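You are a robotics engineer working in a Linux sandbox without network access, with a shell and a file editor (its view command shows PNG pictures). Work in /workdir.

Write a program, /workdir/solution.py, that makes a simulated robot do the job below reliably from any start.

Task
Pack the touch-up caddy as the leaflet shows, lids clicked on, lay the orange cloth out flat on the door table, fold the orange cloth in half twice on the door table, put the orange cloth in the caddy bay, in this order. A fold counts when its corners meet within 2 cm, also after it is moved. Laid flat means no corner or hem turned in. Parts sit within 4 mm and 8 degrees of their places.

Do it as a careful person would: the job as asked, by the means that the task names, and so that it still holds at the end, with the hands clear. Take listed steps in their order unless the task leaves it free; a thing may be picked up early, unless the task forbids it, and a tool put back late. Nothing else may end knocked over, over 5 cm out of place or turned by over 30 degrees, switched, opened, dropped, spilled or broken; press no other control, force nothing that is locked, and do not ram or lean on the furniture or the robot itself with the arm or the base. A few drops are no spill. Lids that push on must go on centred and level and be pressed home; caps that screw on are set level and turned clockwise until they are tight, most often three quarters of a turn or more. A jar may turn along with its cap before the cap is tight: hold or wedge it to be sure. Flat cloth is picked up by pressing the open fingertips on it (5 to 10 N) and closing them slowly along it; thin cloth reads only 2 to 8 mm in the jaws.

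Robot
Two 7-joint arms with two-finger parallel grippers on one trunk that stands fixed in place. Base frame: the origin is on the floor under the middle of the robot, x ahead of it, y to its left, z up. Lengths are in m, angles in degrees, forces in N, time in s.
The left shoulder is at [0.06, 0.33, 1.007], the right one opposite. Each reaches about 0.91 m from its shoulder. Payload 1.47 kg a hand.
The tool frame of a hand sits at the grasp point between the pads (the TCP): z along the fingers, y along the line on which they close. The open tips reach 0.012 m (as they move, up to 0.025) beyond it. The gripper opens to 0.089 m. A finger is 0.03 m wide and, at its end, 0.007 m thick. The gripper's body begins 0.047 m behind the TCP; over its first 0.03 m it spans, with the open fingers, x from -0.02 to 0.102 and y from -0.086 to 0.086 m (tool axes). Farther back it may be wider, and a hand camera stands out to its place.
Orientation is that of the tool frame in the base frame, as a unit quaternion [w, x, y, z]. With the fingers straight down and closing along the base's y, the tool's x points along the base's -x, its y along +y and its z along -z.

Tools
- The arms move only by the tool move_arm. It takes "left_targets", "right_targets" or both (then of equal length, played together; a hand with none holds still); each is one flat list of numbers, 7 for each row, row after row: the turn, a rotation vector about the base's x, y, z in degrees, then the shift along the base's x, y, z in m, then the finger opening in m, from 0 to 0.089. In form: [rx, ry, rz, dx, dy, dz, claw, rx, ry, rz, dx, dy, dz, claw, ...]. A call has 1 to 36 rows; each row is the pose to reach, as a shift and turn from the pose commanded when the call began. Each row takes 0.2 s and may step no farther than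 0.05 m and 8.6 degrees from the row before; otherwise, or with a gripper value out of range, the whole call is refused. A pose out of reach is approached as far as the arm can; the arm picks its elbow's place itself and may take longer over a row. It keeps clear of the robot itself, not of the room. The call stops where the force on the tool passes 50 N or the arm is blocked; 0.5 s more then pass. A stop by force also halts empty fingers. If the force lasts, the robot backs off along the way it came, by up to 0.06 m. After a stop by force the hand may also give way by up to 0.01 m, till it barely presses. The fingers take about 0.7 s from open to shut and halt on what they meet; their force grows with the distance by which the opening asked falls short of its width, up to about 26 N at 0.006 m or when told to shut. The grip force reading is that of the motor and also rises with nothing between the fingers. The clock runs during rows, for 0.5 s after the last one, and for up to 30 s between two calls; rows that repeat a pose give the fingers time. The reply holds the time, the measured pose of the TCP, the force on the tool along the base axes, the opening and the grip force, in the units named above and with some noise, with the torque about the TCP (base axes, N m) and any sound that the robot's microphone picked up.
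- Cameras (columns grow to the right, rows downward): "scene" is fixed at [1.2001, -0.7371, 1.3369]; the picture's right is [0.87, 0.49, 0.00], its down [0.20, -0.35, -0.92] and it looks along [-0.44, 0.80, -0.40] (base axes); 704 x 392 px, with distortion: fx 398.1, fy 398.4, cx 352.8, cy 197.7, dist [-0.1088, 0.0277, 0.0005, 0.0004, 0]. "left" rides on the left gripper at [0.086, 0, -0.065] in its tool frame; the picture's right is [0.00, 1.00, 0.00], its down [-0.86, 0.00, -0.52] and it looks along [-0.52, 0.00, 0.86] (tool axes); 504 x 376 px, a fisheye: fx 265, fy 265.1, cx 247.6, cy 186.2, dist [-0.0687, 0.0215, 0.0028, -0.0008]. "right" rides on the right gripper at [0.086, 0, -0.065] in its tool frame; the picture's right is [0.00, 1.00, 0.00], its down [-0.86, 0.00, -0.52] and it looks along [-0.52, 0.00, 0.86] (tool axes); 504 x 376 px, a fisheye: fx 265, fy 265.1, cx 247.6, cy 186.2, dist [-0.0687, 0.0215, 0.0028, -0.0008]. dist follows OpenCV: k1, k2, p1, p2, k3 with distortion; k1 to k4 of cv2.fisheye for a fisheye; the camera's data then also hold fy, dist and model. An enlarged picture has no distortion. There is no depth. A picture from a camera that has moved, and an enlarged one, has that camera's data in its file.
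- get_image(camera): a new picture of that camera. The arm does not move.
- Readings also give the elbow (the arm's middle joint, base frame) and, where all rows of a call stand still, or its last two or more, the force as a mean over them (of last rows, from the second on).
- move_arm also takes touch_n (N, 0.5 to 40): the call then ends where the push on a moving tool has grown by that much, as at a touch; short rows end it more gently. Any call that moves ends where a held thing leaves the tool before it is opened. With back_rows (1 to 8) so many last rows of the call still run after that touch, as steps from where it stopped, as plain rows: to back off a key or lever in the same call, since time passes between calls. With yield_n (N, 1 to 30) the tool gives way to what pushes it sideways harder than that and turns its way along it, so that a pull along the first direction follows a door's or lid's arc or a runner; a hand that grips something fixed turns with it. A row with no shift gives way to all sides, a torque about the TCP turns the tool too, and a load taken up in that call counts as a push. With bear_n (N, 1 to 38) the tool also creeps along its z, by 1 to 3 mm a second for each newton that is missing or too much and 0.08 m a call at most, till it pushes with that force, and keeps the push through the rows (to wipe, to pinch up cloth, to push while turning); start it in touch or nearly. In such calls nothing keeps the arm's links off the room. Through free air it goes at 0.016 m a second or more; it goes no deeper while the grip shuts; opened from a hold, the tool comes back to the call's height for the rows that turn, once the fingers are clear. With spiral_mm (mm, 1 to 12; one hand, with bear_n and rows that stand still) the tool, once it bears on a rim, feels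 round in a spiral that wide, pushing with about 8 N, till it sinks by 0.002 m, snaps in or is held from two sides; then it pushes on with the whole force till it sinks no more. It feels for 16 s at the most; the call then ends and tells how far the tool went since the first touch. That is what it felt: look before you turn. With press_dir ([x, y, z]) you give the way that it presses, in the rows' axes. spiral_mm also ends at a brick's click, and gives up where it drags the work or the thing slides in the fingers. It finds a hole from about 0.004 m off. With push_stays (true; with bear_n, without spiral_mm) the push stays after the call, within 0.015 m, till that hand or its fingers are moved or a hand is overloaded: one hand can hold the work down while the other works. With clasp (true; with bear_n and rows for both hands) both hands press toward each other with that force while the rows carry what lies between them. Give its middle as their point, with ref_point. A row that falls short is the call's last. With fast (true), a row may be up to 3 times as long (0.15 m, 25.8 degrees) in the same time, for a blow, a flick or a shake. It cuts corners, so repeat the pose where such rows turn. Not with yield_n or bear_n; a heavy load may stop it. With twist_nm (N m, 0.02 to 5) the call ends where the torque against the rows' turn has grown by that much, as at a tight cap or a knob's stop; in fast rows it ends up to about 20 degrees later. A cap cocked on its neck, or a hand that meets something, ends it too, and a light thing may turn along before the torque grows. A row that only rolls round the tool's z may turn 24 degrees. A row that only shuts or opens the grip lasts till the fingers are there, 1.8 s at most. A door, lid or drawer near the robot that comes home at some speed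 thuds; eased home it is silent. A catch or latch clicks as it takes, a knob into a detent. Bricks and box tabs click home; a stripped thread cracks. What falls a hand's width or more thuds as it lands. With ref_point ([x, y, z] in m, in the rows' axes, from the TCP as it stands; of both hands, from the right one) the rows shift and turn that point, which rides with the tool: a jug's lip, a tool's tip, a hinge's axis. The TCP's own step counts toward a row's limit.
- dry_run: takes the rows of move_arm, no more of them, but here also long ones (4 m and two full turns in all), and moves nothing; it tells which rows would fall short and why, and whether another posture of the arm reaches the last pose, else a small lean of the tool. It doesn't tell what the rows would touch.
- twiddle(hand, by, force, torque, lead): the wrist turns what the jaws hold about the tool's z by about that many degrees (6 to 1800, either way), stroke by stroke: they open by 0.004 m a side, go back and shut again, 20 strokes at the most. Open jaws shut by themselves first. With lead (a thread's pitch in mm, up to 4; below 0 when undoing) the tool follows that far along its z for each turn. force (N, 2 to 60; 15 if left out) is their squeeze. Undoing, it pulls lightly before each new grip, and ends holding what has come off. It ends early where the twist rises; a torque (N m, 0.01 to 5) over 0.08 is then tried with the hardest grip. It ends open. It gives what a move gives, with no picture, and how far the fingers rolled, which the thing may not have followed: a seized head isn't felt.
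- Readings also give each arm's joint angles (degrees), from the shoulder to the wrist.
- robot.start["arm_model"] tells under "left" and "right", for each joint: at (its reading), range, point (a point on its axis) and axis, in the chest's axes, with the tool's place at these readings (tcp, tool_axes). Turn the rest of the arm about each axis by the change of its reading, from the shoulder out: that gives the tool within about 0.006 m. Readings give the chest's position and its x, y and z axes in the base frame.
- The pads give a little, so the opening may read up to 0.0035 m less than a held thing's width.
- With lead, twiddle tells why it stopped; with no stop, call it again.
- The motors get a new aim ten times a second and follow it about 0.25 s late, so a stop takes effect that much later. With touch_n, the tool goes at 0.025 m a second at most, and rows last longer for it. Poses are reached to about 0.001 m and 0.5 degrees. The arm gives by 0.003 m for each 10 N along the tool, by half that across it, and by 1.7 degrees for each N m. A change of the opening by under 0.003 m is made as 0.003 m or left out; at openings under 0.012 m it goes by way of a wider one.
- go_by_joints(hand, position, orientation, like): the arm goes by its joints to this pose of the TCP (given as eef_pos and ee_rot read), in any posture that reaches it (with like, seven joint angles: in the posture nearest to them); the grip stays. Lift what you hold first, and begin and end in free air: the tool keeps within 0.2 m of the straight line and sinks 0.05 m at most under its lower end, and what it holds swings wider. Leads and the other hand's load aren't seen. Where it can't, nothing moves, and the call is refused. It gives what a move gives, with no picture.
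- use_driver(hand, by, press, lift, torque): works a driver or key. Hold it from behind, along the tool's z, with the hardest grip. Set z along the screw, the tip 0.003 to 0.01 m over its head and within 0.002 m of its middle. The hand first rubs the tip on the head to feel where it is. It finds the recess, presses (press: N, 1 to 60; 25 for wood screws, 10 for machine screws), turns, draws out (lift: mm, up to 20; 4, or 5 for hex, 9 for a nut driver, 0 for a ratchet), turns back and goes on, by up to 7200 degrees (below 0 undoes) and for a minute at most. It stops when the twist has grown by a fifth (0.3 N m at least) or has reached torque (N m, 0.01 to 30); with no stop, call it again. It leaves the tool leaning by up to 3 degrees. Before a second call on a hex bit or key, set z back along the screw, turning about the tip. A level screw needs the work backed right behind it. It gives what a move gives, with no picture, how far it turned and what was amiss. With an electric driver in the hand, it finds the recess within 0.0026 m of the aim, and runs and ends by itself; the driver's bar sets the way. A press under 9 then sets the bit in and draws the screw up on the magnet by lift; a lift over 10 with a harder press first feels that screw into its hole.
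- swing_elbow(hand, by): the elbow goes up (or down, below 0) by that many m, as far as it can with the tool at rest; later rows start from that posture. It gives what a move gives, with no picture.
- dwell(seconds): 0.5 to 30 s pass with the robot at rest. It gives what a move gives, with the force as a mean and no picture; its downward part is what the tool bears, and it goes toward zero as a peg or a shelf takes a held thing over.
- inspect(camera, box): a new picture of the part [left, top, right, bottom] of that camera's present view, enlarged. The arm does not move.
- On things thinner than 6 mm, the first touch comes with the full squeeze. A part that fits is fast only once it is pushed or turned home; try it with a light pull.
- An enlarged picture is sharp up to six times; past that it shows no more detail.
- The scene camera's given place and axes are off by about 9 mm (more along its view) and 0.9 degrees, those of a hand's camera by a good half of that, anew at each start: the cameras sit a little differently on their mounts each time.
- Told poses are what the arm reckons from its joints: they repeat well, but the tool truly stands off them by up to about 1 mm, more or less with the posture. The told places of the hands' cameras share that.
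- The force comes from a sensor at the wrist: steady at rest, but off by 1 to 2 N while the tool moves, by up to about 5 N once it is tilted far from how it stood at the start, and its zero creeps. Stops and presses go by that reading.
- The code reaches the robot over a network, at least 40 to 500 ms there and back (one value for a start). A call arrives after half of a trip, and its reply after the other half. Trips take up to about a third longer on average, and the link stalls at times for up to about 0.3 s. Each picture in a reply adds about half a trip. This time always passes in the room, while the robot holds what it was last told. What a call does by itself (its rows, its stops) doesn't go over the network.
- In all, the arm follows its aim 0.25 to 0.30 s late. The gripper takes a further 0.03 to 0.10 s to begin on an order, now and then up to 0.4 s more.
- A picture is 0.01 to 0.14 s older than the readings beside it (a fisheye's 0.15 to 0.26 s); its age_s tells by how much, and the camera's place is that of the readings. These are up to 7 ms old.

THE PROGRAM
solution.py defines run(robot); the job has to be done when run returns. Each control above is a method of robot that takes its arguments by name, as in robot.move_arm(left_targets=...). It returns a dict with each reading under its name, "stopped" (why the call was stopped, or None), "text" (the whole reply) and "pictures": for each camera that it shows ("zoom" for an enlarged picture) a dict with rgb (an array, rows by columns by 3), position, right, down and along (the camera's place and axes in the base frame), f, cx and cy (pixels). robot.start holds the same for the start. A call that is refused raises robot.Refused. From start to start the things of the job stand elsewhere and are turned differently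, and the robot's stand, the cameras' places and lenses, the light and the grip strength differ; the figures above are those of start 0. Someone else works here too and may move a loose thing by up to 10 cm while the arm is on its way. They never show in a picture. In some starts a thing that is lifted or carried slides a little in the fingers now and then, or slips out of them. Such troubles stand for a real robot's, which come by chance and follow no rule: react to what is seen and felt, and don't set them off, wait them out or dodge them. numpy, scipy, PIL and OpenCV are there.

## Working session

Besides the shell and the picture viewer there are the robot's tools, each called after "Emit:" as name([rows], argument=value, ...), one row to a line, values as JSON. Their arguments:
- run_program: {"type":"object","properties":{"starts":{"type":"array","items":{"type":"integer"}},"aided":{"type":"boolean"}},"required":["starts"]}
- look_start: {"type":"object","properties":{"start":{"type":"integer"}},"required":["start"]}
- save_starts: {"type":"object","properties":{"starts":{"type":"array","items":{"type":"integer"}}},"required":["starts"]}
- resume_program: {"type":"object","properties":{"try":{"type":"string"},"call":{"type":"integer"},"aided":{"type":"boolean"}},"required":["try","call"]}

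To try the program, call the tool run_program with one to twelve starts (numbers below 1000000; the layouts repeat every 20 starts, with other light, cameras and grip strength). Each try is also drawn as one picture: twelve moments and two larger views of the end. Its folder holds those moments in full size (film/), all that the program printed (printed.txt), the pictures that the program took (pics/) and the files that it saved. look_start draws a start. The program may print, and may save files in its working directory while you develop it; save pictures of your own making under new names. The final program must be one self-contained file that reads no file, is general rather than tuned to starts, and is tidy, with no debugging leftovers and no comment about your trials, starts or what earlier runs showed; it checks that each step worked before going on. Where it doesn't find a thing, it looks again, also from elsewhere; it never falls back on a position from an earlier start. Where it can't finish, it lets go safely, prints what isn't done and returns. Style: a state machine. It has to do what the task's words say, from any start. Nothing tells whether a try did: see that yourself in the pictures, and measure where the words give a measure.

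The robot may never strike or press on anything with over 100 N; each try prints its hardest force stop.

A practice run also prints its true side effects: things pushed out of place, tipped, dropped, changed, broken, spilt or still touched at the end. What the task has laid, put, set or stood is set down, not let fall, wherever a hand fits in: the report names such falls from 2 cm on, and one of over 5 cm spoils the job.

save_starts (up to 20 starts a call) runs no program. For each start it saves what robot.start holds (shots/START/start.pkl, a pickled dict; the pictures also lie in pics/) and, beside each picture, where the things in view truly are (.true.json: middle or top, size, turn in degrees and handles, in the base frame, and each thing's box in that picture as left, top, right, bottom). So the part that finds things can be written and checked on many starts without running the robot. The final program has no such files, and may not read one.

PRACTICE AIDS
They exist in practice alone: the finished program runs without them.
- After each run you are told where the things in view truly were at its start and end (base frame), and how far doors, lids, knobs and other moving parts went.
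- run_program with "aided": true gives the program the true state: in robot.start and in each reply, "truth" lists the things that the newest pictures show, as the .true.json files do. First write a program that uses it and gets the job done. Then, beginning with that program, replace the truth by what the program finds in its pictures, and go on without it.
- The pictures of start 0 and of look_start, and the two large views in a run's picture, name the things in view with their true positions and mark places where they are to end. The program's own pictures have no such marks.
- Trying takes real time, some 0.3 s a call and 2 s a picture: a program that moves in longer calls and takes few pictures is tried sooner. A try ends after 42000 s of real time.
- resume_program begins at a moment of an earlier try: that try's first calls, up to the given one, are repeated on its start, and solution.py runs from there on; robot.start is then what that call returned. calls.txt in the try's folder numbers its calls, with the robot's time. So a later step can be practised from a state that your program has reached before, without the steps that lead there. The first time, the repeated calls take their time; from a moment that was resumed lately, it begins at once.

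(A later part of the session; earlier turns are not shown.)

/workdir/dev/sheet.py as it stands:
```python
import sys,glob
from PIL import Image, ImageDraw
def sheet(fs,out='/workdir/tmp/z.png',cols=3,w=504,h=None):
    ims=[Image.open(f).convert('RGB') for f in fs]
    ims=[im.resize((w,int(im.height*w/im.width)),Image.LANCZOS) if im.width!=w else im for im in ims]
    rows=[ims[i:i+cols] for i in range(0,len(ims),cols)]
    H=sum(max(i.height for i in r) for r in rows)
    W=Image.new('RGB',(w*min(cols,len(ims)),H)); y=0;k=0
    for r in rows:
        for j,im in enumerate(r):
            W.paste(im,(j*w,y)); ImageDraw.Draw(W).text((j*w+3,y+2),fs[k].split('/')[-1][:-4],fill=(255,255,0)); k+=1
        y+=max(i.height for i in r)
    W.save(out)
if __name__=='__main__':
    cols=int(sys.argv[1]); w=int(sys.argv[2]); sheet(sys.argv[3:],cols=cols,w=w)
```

Emit:
run_program(starts=[7,9,2,14,3,16], aided=true)

```text
start 7: the program ran to its end; ended at 23 s after 15 calls; force stops 0; side effects: none; picture: runs/018_start7/film.png
truly, at the start (base frame, m): white touch-up jar middle [0.47, 0.748, 0.906], turned 90.0 degrees; white wax stick middle [0.59, 0.68, 0.892], turned 90.0 degrees; sage touch-up jar middle [0.47, 0.612, 0.906], turned 90.0 degrees; sage wax stick middle [0.59, 0.748, 0.892], turned 90.0 degrees; walnut touch-up jar middle [0.47, 0.68, 0.906], turned 90.0 degrees; walnut wax stick middle [0.59, 0.612, 0.892], turned 90.0 degrees; stain marker middle [0.5, 0.646, 0.921], turned 90.0 degrees; jar lid middle [0.53, 0.612, 0.891], turned 90.0 degrees; jar lid middle [0.53, 0.68, 0.891], turned 90.0 degrees; jar lid middle [0.53, 0.748, 0.891], turned 90.0 degrees; orange cloth middle [0.669, 0.398, 0.899], its own corners [[0.693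, 0.358, 0.881], [0.752, 0.44, 0.881], [0.693, 0.476, 0.904], [0.582, 0.29, 0.913]], 29% lying open; door table top [0.7, 0.5, 0.88], turned 90.0 degrees; caddy bay top [0.53, 0.68, 0.885], turned 90.0 degrees; leaflet middle [0.487, 0.085, 1.013], turned 88.0 degrees; touch-up caddy middle [0.57, 0.68, 0.892], turned 90.0 degrees
truly, at the end (base frame, m): white touch-up jar middle [0.47, 0.748, 0.906], turned 90.0 degrees; white wax stick middle [0.59, 0.68, 0.892], turned 90.0 degrees; sage touch-up jar middle [0.47, 0.612, 0.906], turned 90.0 degrees; sage wax stick middle [0.59, 0.748, 0.892], turned 90.0 degrees; walnut touch-up jar middle [0.47, 0.68, 0.906], turned 90.0 degrees; walnut wax stick middle [0.59, 0.612, 0.892], turned 90.0 degrees; stain marker middle [0.5, 0.646, 0.921], turned 90.0 degrees; jar lid middle [0.53, 0.612, 0.891], turned 90.0 degrees; jar lid middle [0.53, 0.68, 0.891], turned 90.0 degrees; jar lid middle [0.53, 0.748, 0.891], turned 90.0 degrees; orange cloth middle [0.669, 0.398, 0.899], its own corners [[0.693, 0.358, 0.881], [0.752, 0.44, 0.881], [0.693, 0.476, 0.904], [0.582, 0.29, 0.913]], 29% lying open; door table top [0.7, 0.5, 0.88], turned 90.0 degrees; caddy bay top [0.53, 0.68, 0.885], turned 90.0 degrees; teal t-shirt middle [0.556, -0.252, 0.918], its own corners (two of the hem, then the upper outer ends) [[0.637, -0.264, 0.882], [0.548, -0.279, 0.881], [0.537, -0.152, 0.881], [0.61, -0.327, 0.882]], the middle of its top edge [0.468, -0.192, 0.882], 16% lying open; leaflet middle [0.487, 0.085, 1.013], turned 88.0 degrees

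start 9: the program ran to its end; ended at 21 s after 15 calls; force stops 0; side effects: none; picture: runs/018_start9/film.png
truly, at the start (base frame, m): white touch-up jar middle [0.47, 0.648, 0.906], turned 90.0 degrees; white wax stick middle [0.59, 0.58, 0.892], turned 90.0 degrees; sage touch-up jar middle [0.47, 0.512, 0.906], turned 90.0 degrees; sage wax stick middle [0.59, 0.648, 0.892], turned 90.0 degrees; walnut touch-up jar middle [0.47, 0.58, 0.906], turned 90.0 degrees; walnut wax stick middle [0.59, 0.512, 0.892], turned 90.0 degrees; stain marker middle [0.5, 0.546, 0.921], turned 90.0 degrees; jar lid middle [0.53, 0.512, 0.891], turned 90.0 degrees; jar lid middle [0.53, 0.58, 0.891], turned 90.0 degrees; jar lid middle [0.53, 0.648, 0.891], turned 90.0 degrees; orange cloth middle [0.695, 0.285, 0.899], its own corners [[0.718, 0.25, 0.881], [0.773, 0.331, 0.889], [0.709, 0.373, 0.901], [0.618, 0.168, 0.908]], 32% lying open; door table top [0.7, 0.4, 0.88], turned 90.0 degrees; caddy bay top [0.53, 0.58, 0.885], turned 90.0 degrees; leaflet middle [0.537, -0.015, 1.013], turned 92.0 degrees; touch-up caddy middle [0.57, 0.58, 0.892], turned 90.0 degrees
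truly, at the end (base frame, m): white touch-up jar middle [0.47, 0.648, 0.906], turned 90.0 degrees; white wax stick middle [0.59, 0.58, 0.892], turned 90.0 degrees; sage touch-up jar middle [0.47, 0.512, 0.906], turned 90.0 degrees; sage wax stick middle [0.59, 0.648, 0.892], turned 90.0 degrees; walnut touch-up jar middle [0.47, 0.58, 0.906], turned 90.0 degrees; walnut wax stick middle [0.59, 0.512, 0.892], turned 90.0 degrees; stain marker middle [0.5, 0.546, 0.921], turned 90.0 degrees; jar lid middle [0.53, 0.512, 0.891], turned 90.0 degrees; jar lid middle [0.53, 0.58, 0.891], turned 90.0 degrees; jar lid middle [0.53, 0.648, 0.891], turned 90.0 degrees; orange cloth middle [0.695, 0.285, 0.899], its own corners [[0.718, 0.25, 0.881], [0.773, 0.331, 0.889], [0.709, 0.373, 0.901], [0.618, 0.168, 0.908]], 32% lying open; door table top [0.7, 0.4, 0.88], turned 90.0 degrees; caddy bay top [0.53, 0.58, 0.885], turned 90.0 degrees; teal t-shirt middle [0.556, -0.352, 0.918], its own corners (two of the hem, then the upper outer ends) [[0.637, -0.364, 0.882], [0.548, -0.379, 0.881], [0.537, -0.252, 0.881], [0.61, -0.427, 0.882]], the middle of its top edge [0.468, -0.292, 0.882], 16% lying open; leaflet middle [0.537, -0.015, 1.013], turned 92.0 degrees

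start 2: the program ran to its end; ended at 17 s after 7 calls; force stops 0; side effects: none; picture: runs/018_start2/film.png
truly, at the start (base frame, m): white touch-up jar middle [0.47, 0.698, 0.906], turned 90.0 degrees; white wax stick middle [0.59, 0.63, 0.892], turned 90.0 degrees; sage touch-up jar middle [0.47, 0.562, 0.906], turned 90.0 degrees; sage wax stick middle [0.603, 0.72, 0.892], turned 160.0 degrees; walnut touch-up jar middle [0.47, 0.63, 0.906], turned 90.0 degrees; walnut wax stick middle [0.59, 0.562, 0.892], turned 90.0 degrees; stain marker middle [0.5, 0.596, 0.921], turned 90.0 degrees; jar lid middle [0.53, 0.562, 0.891], turned 90.0 degrees; jar lid middle [0.53, 0.63, 0.891], turned 90.0 degrees; jar lid middle [0.53, 0.698, 0.891], turned 90.0 degrees; orange cloth middle [0.69, 0.305, 0.901], its own corners [[0.71, 0.288, 0.881], [0.776, 0.337, 0.884], [0.715, 0.38, 0.911], [0.619, 0.217, 0.892]], 26% lying open; door table top [0.7, 0.45, 0.88], turned 90.0 degrees; caddy bay top [0.531, 0.63, 0.885], turned 90.0 degrees; leaflet middle [0.51, 0.027, 1.013], turned 86.0 degrees; touch-up caddy middle [0.57, 0.63, 0.892], turned 90.0 degrees
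truly, at the end (base frame, m): white touch-up jar middle [0.47, 0.698, 0.906], turned 90.0 degrees; white wax stick middle [0.59, 0.63, 0.892], turned 90.0 degrees; sage touch-up jar middle [0.47, 0.562, 0.906], turned 90.0 degrees; sage wax stick middle [0.603, 0.72, 0.892], turned 160.0 degrees; walnut touch-up jar middle [0.47, 0.63, 0.906], turned 90.0 degrees; walnut wax stick middle [0.59, 0.562, 0.892], turned 90.0 degrees; stain marker middle [0.5, 0.596, 0.921], turned 90.0 degrees; jar lid middle [0.53, 0.562, 0.891], turned 90.0 degrees; jar lid middle [0.53, 0.63, 0.891], turned 90.0 degrees; jar lid middle [0.53, 0.698, 0.891], turned 90.0 degrees; orange cloth middle [0.69, 0.305, 0.901], its own corners [[0.71, 0.288, 0.881], [0.776, 0.337, 0.884], [0.715, 0.38, 0.911], [0.619, 0.217, 0.892]], 26% lying open; door table top [0.7, 0.45, 0.88], turned 90.0 degrees; caddy bay top [0.531, 0.63, 0.885], turned 90.0 degrees; teal t-shirt middle [0.556, -0.302, 0.918], its own corners (two of the hem, then the upper outer ends) [[0.637, -0.314, 0.882], [0.548, -0.329, 0.881], [0.537, -0.202, 0.881], [0.61, -0.378, 0.882]], the middle of its top edge [0.468, -0.242, 0.882], 16% lying open; leaflet middle [0.51, 0.027, 1.013], turned 86.0 degrees

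start 14: the program ran to its end; ended at 16 s after 7 calls; force stops 0; side effects: none; picture: runs/018_start14/film.png
truly, at the start (base frame, m): white touch-up jar middle [0.47, 0.748, 0.906], turned 90.0 degrees; white wax stick middle [0.59, 0.68, 0.892], turned 90.0 degrees; sage touch-up jar middle [0.47, 0.612, 0.906], turned 90.0 degrees; sage wax stick middle [0.632, 0.823, 0.887], turned 90.0 degrees; walnut touch-up jar middle [0.47, 0.68, 0.906], turned 90.0 degrees; walnut wax stick middle [0.59, 0.612, 0.892], turned 90.0 degrees; stain marker middle [0.5, 0.646, 0.921], turned 90.0 degrees; jar lid middle [0.53, 0.612, 0.891], turned 90.0 degrees; jar lid middle [0.53, 0.68, 0.891], turned 90.0 degrees; jar lid middle [0.53, 0.748, 0.891], turned 90.0 degrees; orange cloth middle [0.73, 0.419, 0.897], its own corners [[0.741, 0.366, 0.881], [0.813, 0.434, 0.883], [0.73, 0.514, 0.881], [0.665, 0.291, 0.881]], 32% lying open; door table top [0.7, 0.5, 0.88], turned 90.0 degrees; caddy bay top [0.53, 0.68, 0.885], turned 90.0 degrees; leaflet middle [0.547, 0.077, 1.013], turned 93.0 degrees; teal t-shirt middle [0.556, -0.252, 0.918], its own corners (two of the hem, then the upper outer ends) [[0.637, -0.264, 0.882], [0.548, -0.279, 0.881], [0.537, -0.152, 0.881], [0.61, -0.328, 0.882]], the middle of its top edge [0.468, -0.192, 0.882], 16% lying open
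truly, at the end (base frame, m): white touch-up jar middle [0.47, 0.748, 0.906], turned 90.0 degrees; white wax stick middle [0.59, 0.68, 0.892], turned 90.0 degrees; sage touch-up jar middle [0.47, 0.612, 0.906], turned 90.0 degrees; sage wax stick middle [0.632, 0.823, 0.887], turned 90.0 degrees; walnut touch-up jar middle [0.47, 0.68, 0.906], turned 90.0 degrees; walnut wax stick middle [0.59, 0.612, 0.892], turned 90.0 degrees; stain marker middle [0.5, 0.646, 0.921], turned 90.0 degrees; jar lid middle [0.53, 0.612, 0.891], turned 90.0 degrees; jar lid middle [0.53, 0.68, 0.891], turned 90.0 degrees; jar lid middle [0.53, 0.748, 0.891], turned 90.0 degrees; orange cloth middle [0.73, 0.419, 0.897], its own corners [[0.741, 0.366, 0.881], [0.813, 0.434, 0.883], [0.73, 0.514, 0.881], [0.665, 0.291, 0.881]], 32% lying open; door table top [0.7, 0.5, 0.88], turned 90.0 degrees; caddy bay top [0.53, 0.68, 0.885], turned 90.0 degrees; leaflet middle [0.547, 0.077, 1.013], turned 93.0 degrees; teal t-shirt middle [0.556, -0.252, 0.918], its own corners (two of the hem, then the upper outer ends) [[0.637, -0.264, 0.882], [0.548, -0.279, 0.881], [0.537, -0.152, 0.881], [0.61, -0.328, 0.882]], the middle of its top edge [0.468, -0.192, 0.882], 16% lying open

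start 3: the program ran to its end; ended at 15 s after 7 calls; force stops 0; side effects: none; picture: runs/018_start3/film.png
truly, at the start (base frame, m): white touch-up jar middle [0.47, 0.748, 0.906], turned 90.0 degrees; white wax stick middle [0.59, 0.68, 0.892], turned 90.0 degrees; sage touch-up jar middle [0.47, 0.612, 0.906], turned 90.0 degrees; sage wax stick middle [0.59, 0.748, 0.892], turned 90.0 degrees; walnut touch-up jar middle [0.47, 0.68, 0.906], turned 90.0 degrees; walnut wax stick middle [0.59, 0.612, 0.892], turned 90.0 degrees; stain marker middle [0.5, 0.646, 0.921], turned 90.0 degrees; jar lid middle [0.53, 0.612, 0.891], turned 90.0 degrees; jar lid middle [0.53, 0.68, 0.891], turned 90.0 degrees; jar lid middle [0.53, 0.748, 0.891], turned 90.0 degrees; orange cloth middle [0.733, 0.427, 0.899], its own corners [[0.759, 0.375, 0.881], [0.823, 0.455, 0.882], [0.754, 0.511, 0.887], [0.638, 0.309, 0.881]], 32% lying open; door table top [0.7, 0.5, 0.88], turned 90.0 degrees; caddy bay top [0.53, 0.68, 0.885], turned 90.0 degrees; leaflet middle [0.47, 0.07, 1.013], turned 90.0 degrees; teal t-shirt middle [0.556, -0.252, 0.918], its own corners (two of the hem, then the upper outer ends) [[0.637, -0.264, 0.882], [0.548, -0.279, 0.881], [0.537, -0.152, 0.881], [0.61, -0.327, 0.882]], the middle of its top edge [0.468, -0.192, 0.882], 16% lying open
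truly, at the end (base frame, m): white touch-up jar middle [0.47, 0.748, 0.906], turned 90.0 degrees; white wax stick middle [0.59, 0.68, 0.892], turned 90.0 degrees; sage touch-up jar middle [0.47, 0.612, 0.906], turned 90.0 degrees; sage wax stick middle [0.59, 0.748, 0.892], turned 90.0 degrees; walnut touch-up jar middle [0.47, 0.68, 0.906], turned 90.0 degrees; walnut wax stick middle [0.59, 0.612, 0.892], turned 90.0 degrees; stain marker middle [0.5, 0.646, 0.921], turned 90.0 degrees; jar lid middle [0.53, 0.612, 0.891], turned 90.0 degrees; jar lid middle [0.53, 0.68, 0.891], turned 90.0 degrees; jar lid middle [0.53, 0.748, 0.891], turned 90.0 degrees; orange cloth middle [0.733, 0.427, 0.899], its own corners [[0.759, 0.375, 0.881], [0.823, 0.455, 0.882], [0.754, 0.511, 0.887], [0.638, 0.309, 0.881]], 32% lying open; door table top [0.7, 0.5, 0.88], turned 90.0 degrees; caddy bay top [0.53, 0.68, 0.885], turned 90.0 degrees; teal t-shirt middle [0.556, -0.252, 0.918], its own corners (two of the hem, then the upper outer ends) [[0.637, -0.264, 0.882], [0.548, -0.279, 0.881], [0.537, -0.152, 0.881], [0.61, -0.327, 0.882]], the middle of its top edge [0.468, -0.192, 0.882], 16% lying open; leaflet middle [0.47, 0.07, 1.013], turned 90.0 degrees

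start 16: the program ran to its end; ended at 18 s after 7 calls; force stops 0; side effects: none; picture: runs/018_start16/film.png
truly, at the start (base frame, m): white touch-up jar middle [0.47, 0.748, 0.906], turned 90.0 degrees; white wax stick middle [0.59, 0.68, 0.892], turned 90.0 degrees; sage touch-up jar middle [0.47, 0.612, 0.906], turned 90.0 degrees; sage wax stick middle [0.616, 0.814, 0.887], turned 158.0 degrees; walnut touch-up jar middle [0.47, 0.68, 0.906], turned 90.0 degrees; walnut wax stick middle [0.59, 0.612, 0.892], turned 90.0 degrees; stain marker middle [0.5, 0.646, 0.921], turned 90.0 degrees; jar lid middle [0.53, 0.612, 0.891], turned 90.0 degrees; jar lid middle [0.53, 0.68, 0.891], turned 90.0 degrees; jar lid middle [0.53, 0.748, 0.891], turned 90.0 degrees; orange cloth middle [0.604, 0.365, 0.9], its own corners [[0.634, 0.331, 0.881], [0.678, 0.399, 0.894], [0.617, 0.445, 0.909], [0.571, 0.348, 0.934]], 21% lying open; door table top [0.7, 0.5, 0.88], turned 90.0 degrees; caddy bay top [0.531, 0.68, 0.885], turned 90.0 degrees; leaflet middle [0.51, 0.081, 1.013], turned 83.0 degrees; touch-up caddy middle [0.57, 0.68, 0.892], turned 90.0 degrees; teal t-shirt middle [0.556, -0.252, 0.918], its own corners (two of the hem, then the upper outer ends) [[0.637, -0.264, 0.882], [0.548, -0.279, 0.881], [0.537, -0.152, 0.881], [0.61, -0.328, 0.882]], the middle of its top edge [0.468, -0.192, 0.882], 16% lying open
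truly, at the end (base frame, m): white touch-up jar middle [0.47, 0.748, 0.906], turned 90.0 degrees; white wax stick middle [0.59, 0.68, 0.892], turned 90.0 degrees; sage touch-up jar middle [0.47, 0.612, 0.906], turned 90.0 degrees; sage wax stick middle [0.616, 0.814, 0.887], turned 158.0 degrees; walnut touch-up jar middle [0.47, 0.68, 0.906], turned 90.0 degrees; walnut wax stick middle [0.59, 0.612, 0.892], turned 90.0 degrees; stain marker middle [0.5, 0.646, 0.921], turned 90.0 degrees; jar lid middle [0.53, 0.612, 0.891], turned 90.0 degrees; jar lid middle [0.53, 0.68, 0.891], turned 90.0 degrees; jar lid middle [0.53, 0.748, 0.891], turned 90.0 degrees; orange cloth middle [0.604, 0.365, 0.9], its own corners [[0.634, 0.331, 0.881], [0.678, 0.399, 0.894], [0.617, 0.445, 0.909], [0.571, 0.348, 0.934]], 21% lying open; door table top [0.7, 0.5, 0.88], turned 90.0 degrees; caddy bay top [0.531, 0.68, 0.885], turned 90.0 degrees; leaflet middle [0.51, 0.081, 1.013], turned 83.0 degrees; teal t-shirt middle [0.556, -0.252, 0.918], its own corners (two of the hem, then the upper outer ends) [[0.637, -0.264, 0.882], [0.548, -0.279, 0.881], [0.537, -0.152, 0.881], [0.61, -0.328, 0.882]], the middle of its top edge [0.468, -0.192, 0.882], 16% lying open
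```

```bash
cd /workdir; cat runs/018*/log.txt | cut -c1-700; python dev/sheet.py 4 460 runs/018*/pics/*zoom.png
```

```text
## 125 0 0.13 [0.58  0.085] every row is in reach
## 125 0 0.11 [0.58  0.085] every row is in reach
## 125 6 0.11 [0.58  0.085] every row is in reach
## 125 12 0.11 [0.58  0.085] every row is in reach
## 115 6 0.11 [0.58  0.085] every row is in reach
## 125 6 0.11 [0.56 0.05] every row is in reach
## 135 6 0.11 [0.56 0.05] every row is in reach
## 125 0 0.13 [ 0.58  -0.015] every row is in reach
## 125 0 0.11 [ 0.58  -0.015] every row is in reach
## 125 6 0.11 [ 0.58  -0.015] every row is in reach
## 125 12 0.11 [ 0.58  -0.015] every row is in reach
## 115 6 0.11 [ 0.58  -0.015] every row is in reach
## 125 6 0.11 [ 0.56 -0.05] every row is in reach
## 135 6 0.11 [ 0.56 -0.05] every row is in reach
```

View /workdir/tmp/z.png

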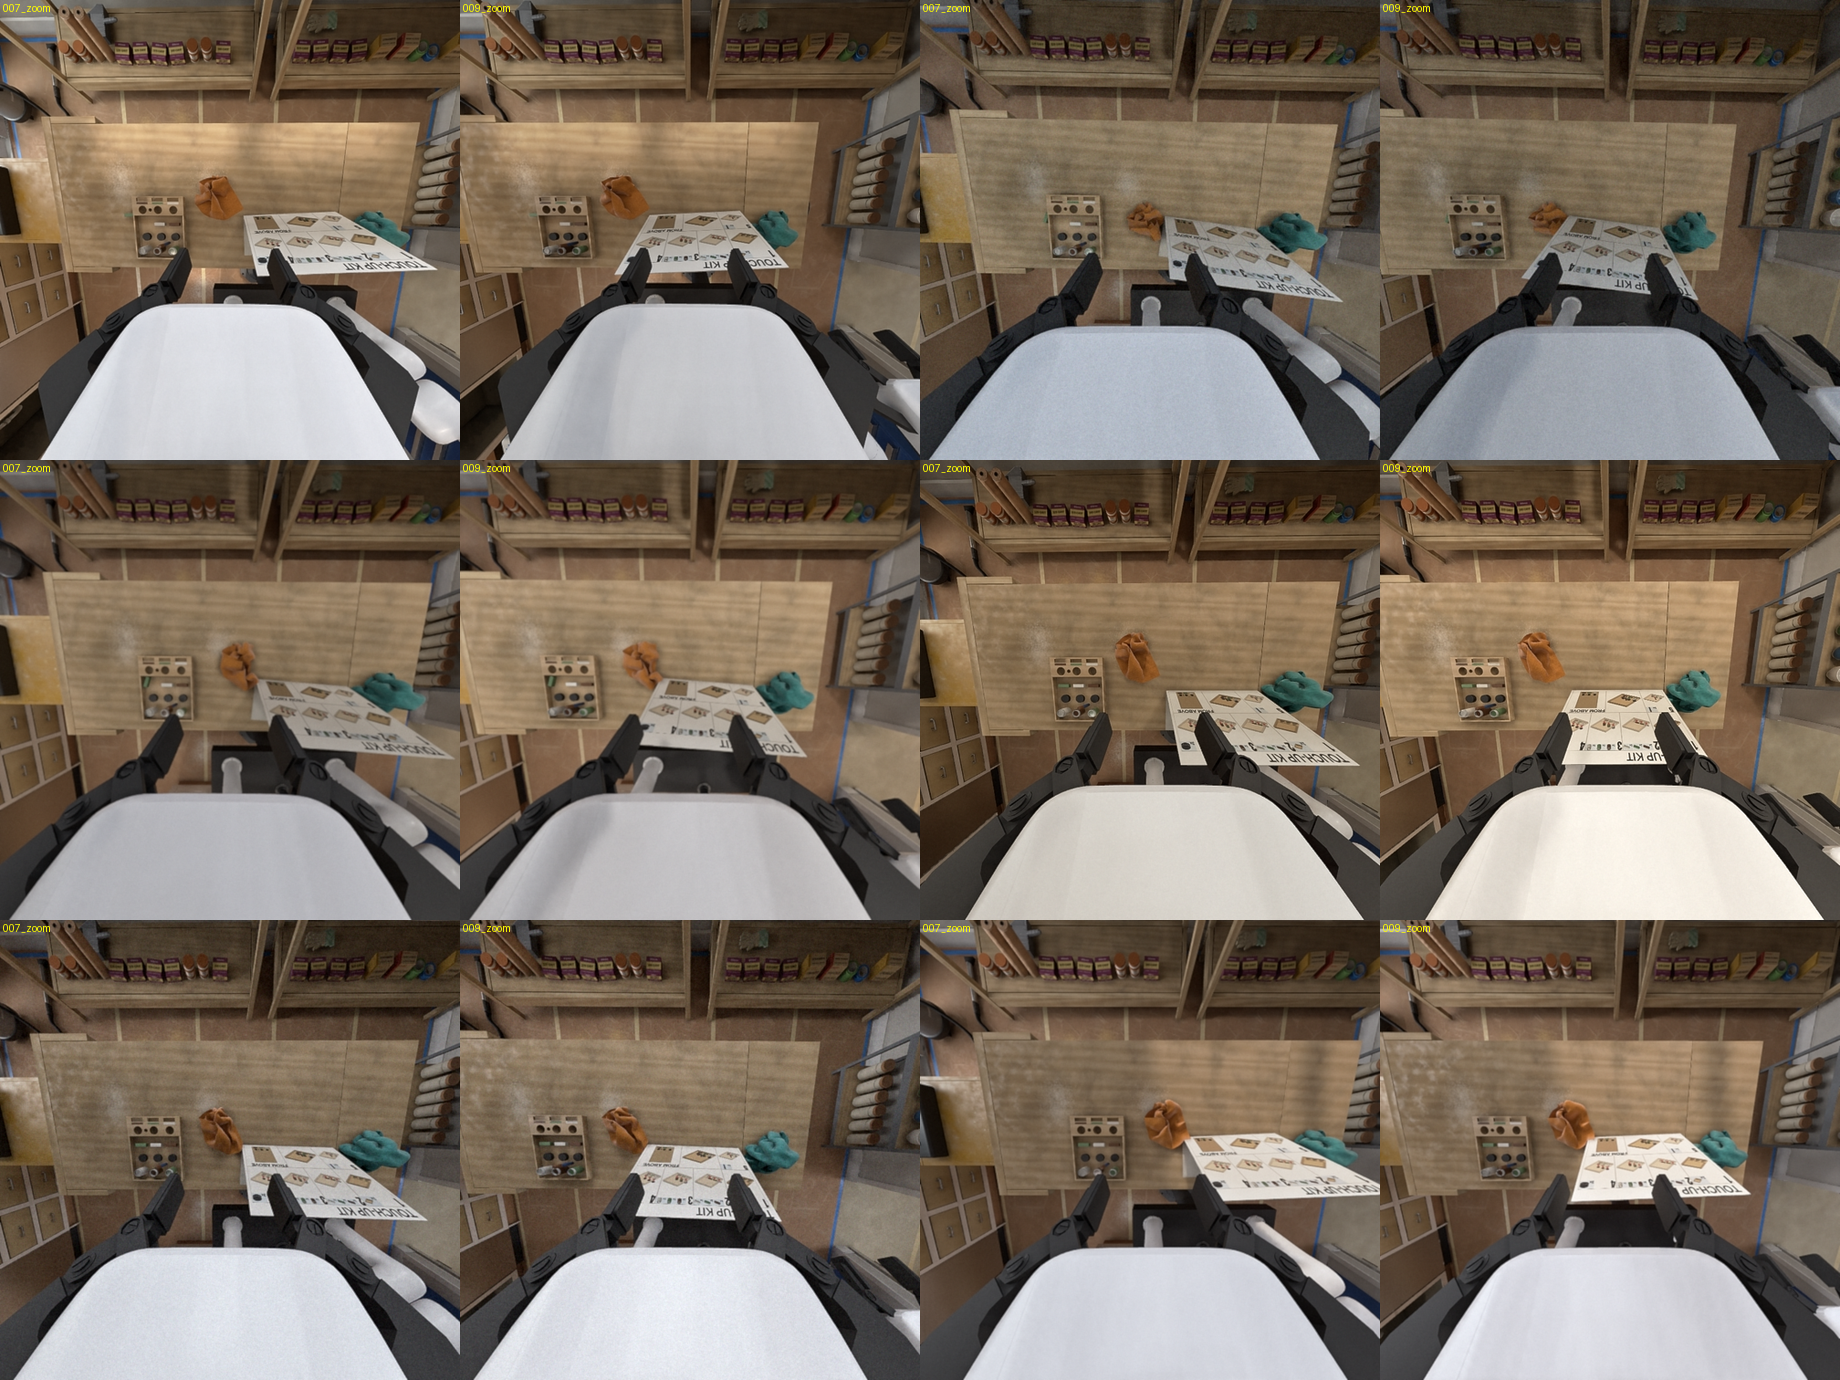

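```bash
cd /workdir; grep -E "pinch|up |fold2" runs/013_start7/log.txt | tail -6 | cut -c1-300; tail -32 runs/014_start4/calls.txt | head -16; ls runs/014_start4/film runs/013_start7/film; cat runs/012_start5/log.txt | grep -E "press|thumb|seated|==|CARRY|PUT" | cut -c1-260 | tail -32
```

```text
  pinch None [([0.514, 0.136], 41, 0), ([0.698, -0.073], 41, 2)] F [5.5 4.8] [4.2 4.4] [[1.2, -0.7, 1.7], [0.7, 0.3, 1.9]] w [0.0022, 0.0014]
  pinch None [([0.594, 0.267], 87, 0), ([0.577, -0.011], 87, 0)] F [4.6 5.2] [3.4 4.4] [[0.6, 0.2, 2.3], [-0.5, 0.8, 2.1]] w [0.0022, 0.0032]
  up None 0.0022 0.0022 [ 1.2 -0.1 -0.1] [ 0.6  0.3 -0.4]
  pinch None [([0.541, 0.136], 126, 0), ([0.615, 0.035], -54, 0)] F [-0.2  0.2] [-0.2  0.1] [[-1.9, 0.0, 26.7], [-10.1, -18.3, 59.1]] w [0.0, 0.0]
SEE 7 fold2 t 232.0 area 0.50 (0.5, [[0.741, 0.122, 0.893], [0.742, 0.118, 0.882], [0.486, -0.059, 0.886], [0.502, -0.058, 0.886]]) d [ 12. 313. 299. 311. 298.  16.]
  pinch None [([0.454, 0.002], 34, 0)] F [10.4] [8.1] [[1.0, -1.2, 2.6]] w [0.0022]
53 153.6 s move_arm
54 157.1 s move_arm
55 157.4 s get_image
56 157.8 s get_image
57 158.3 s inspect
58 161.3 s move_arm
59 161.6 s inspect
60 165.4 s move_arm
61 168.7 s move_arm
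62 170.2 s move_arm
63 173.6 s move_arm
64 173.9 s inspect
65 177.5 s move_arm
66 180.5 s move_arm
67 181.8 s move_arm
68 184.9 s move_arm
runs/013_start7/film:
00_0s.png
01_14s.png
02_36s.png
03_52s.png
04_72s.png
05_88s.png
06_116s.png
07_130s.png
08_154s.png
09_175s.png
10_228s.png
11_253s.png

runs/014_start4/film:
00_0s.png
01_12s.png
02_30s.png
03_46s.png
04_60s.png
05_89s.png
06_105s.png
07_129s.png
08_151s.png
09_169s.png
10_205s.png
11_224s.png
   seated [-0.013 -1.448] 0.08993613726551075
== jar white 147.4
   seated [-0.751  0.033] -0.14998498470674804
== jar sage 169.1
   seated [ 0.581 -1.547] -0.19401056413957463
== jar walnut 191.4
   seated [-0.067 -1.884] -0.1778696384081968
== lid black 212.2
   press -15.497191811436938 [-1.  -1.5 15.7] [-2.48, -1.21, 11.72] ['heard: snap']
   thumb [ 0.103  0.428 -1.7  ] [-2.5 -1.3  8.3] []
== lid black 245.7
   PUT BACK 0.0364
== lid black 306.6
   PUT BACK 0.0367
== lid black 367.1
   PUT BACK 0.0367
== lid black 426.2
   PUT BACK 0.0367
== lid black 485.3
   PUT BACK 0.0367
== lid black 545.1
   press -9.972741118326578 [-6.7 -2.7 20.8] [-5.05, -2.35, 14.31] ['heard: snap']
   thumb [-0.374  0.294  1.102] [-2.5 -1.2 10.9] []
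   seated [-0.227  0.306] -0.1490948525094069
== lid black 582.5
== lid black 593.0
== lid black 603.0
== lid black 613.2
== lid black 623.3
== lid black 634.0
== marker walnut 645.3
   seated [-0.096 -0.058] -0.05820466906409649
```

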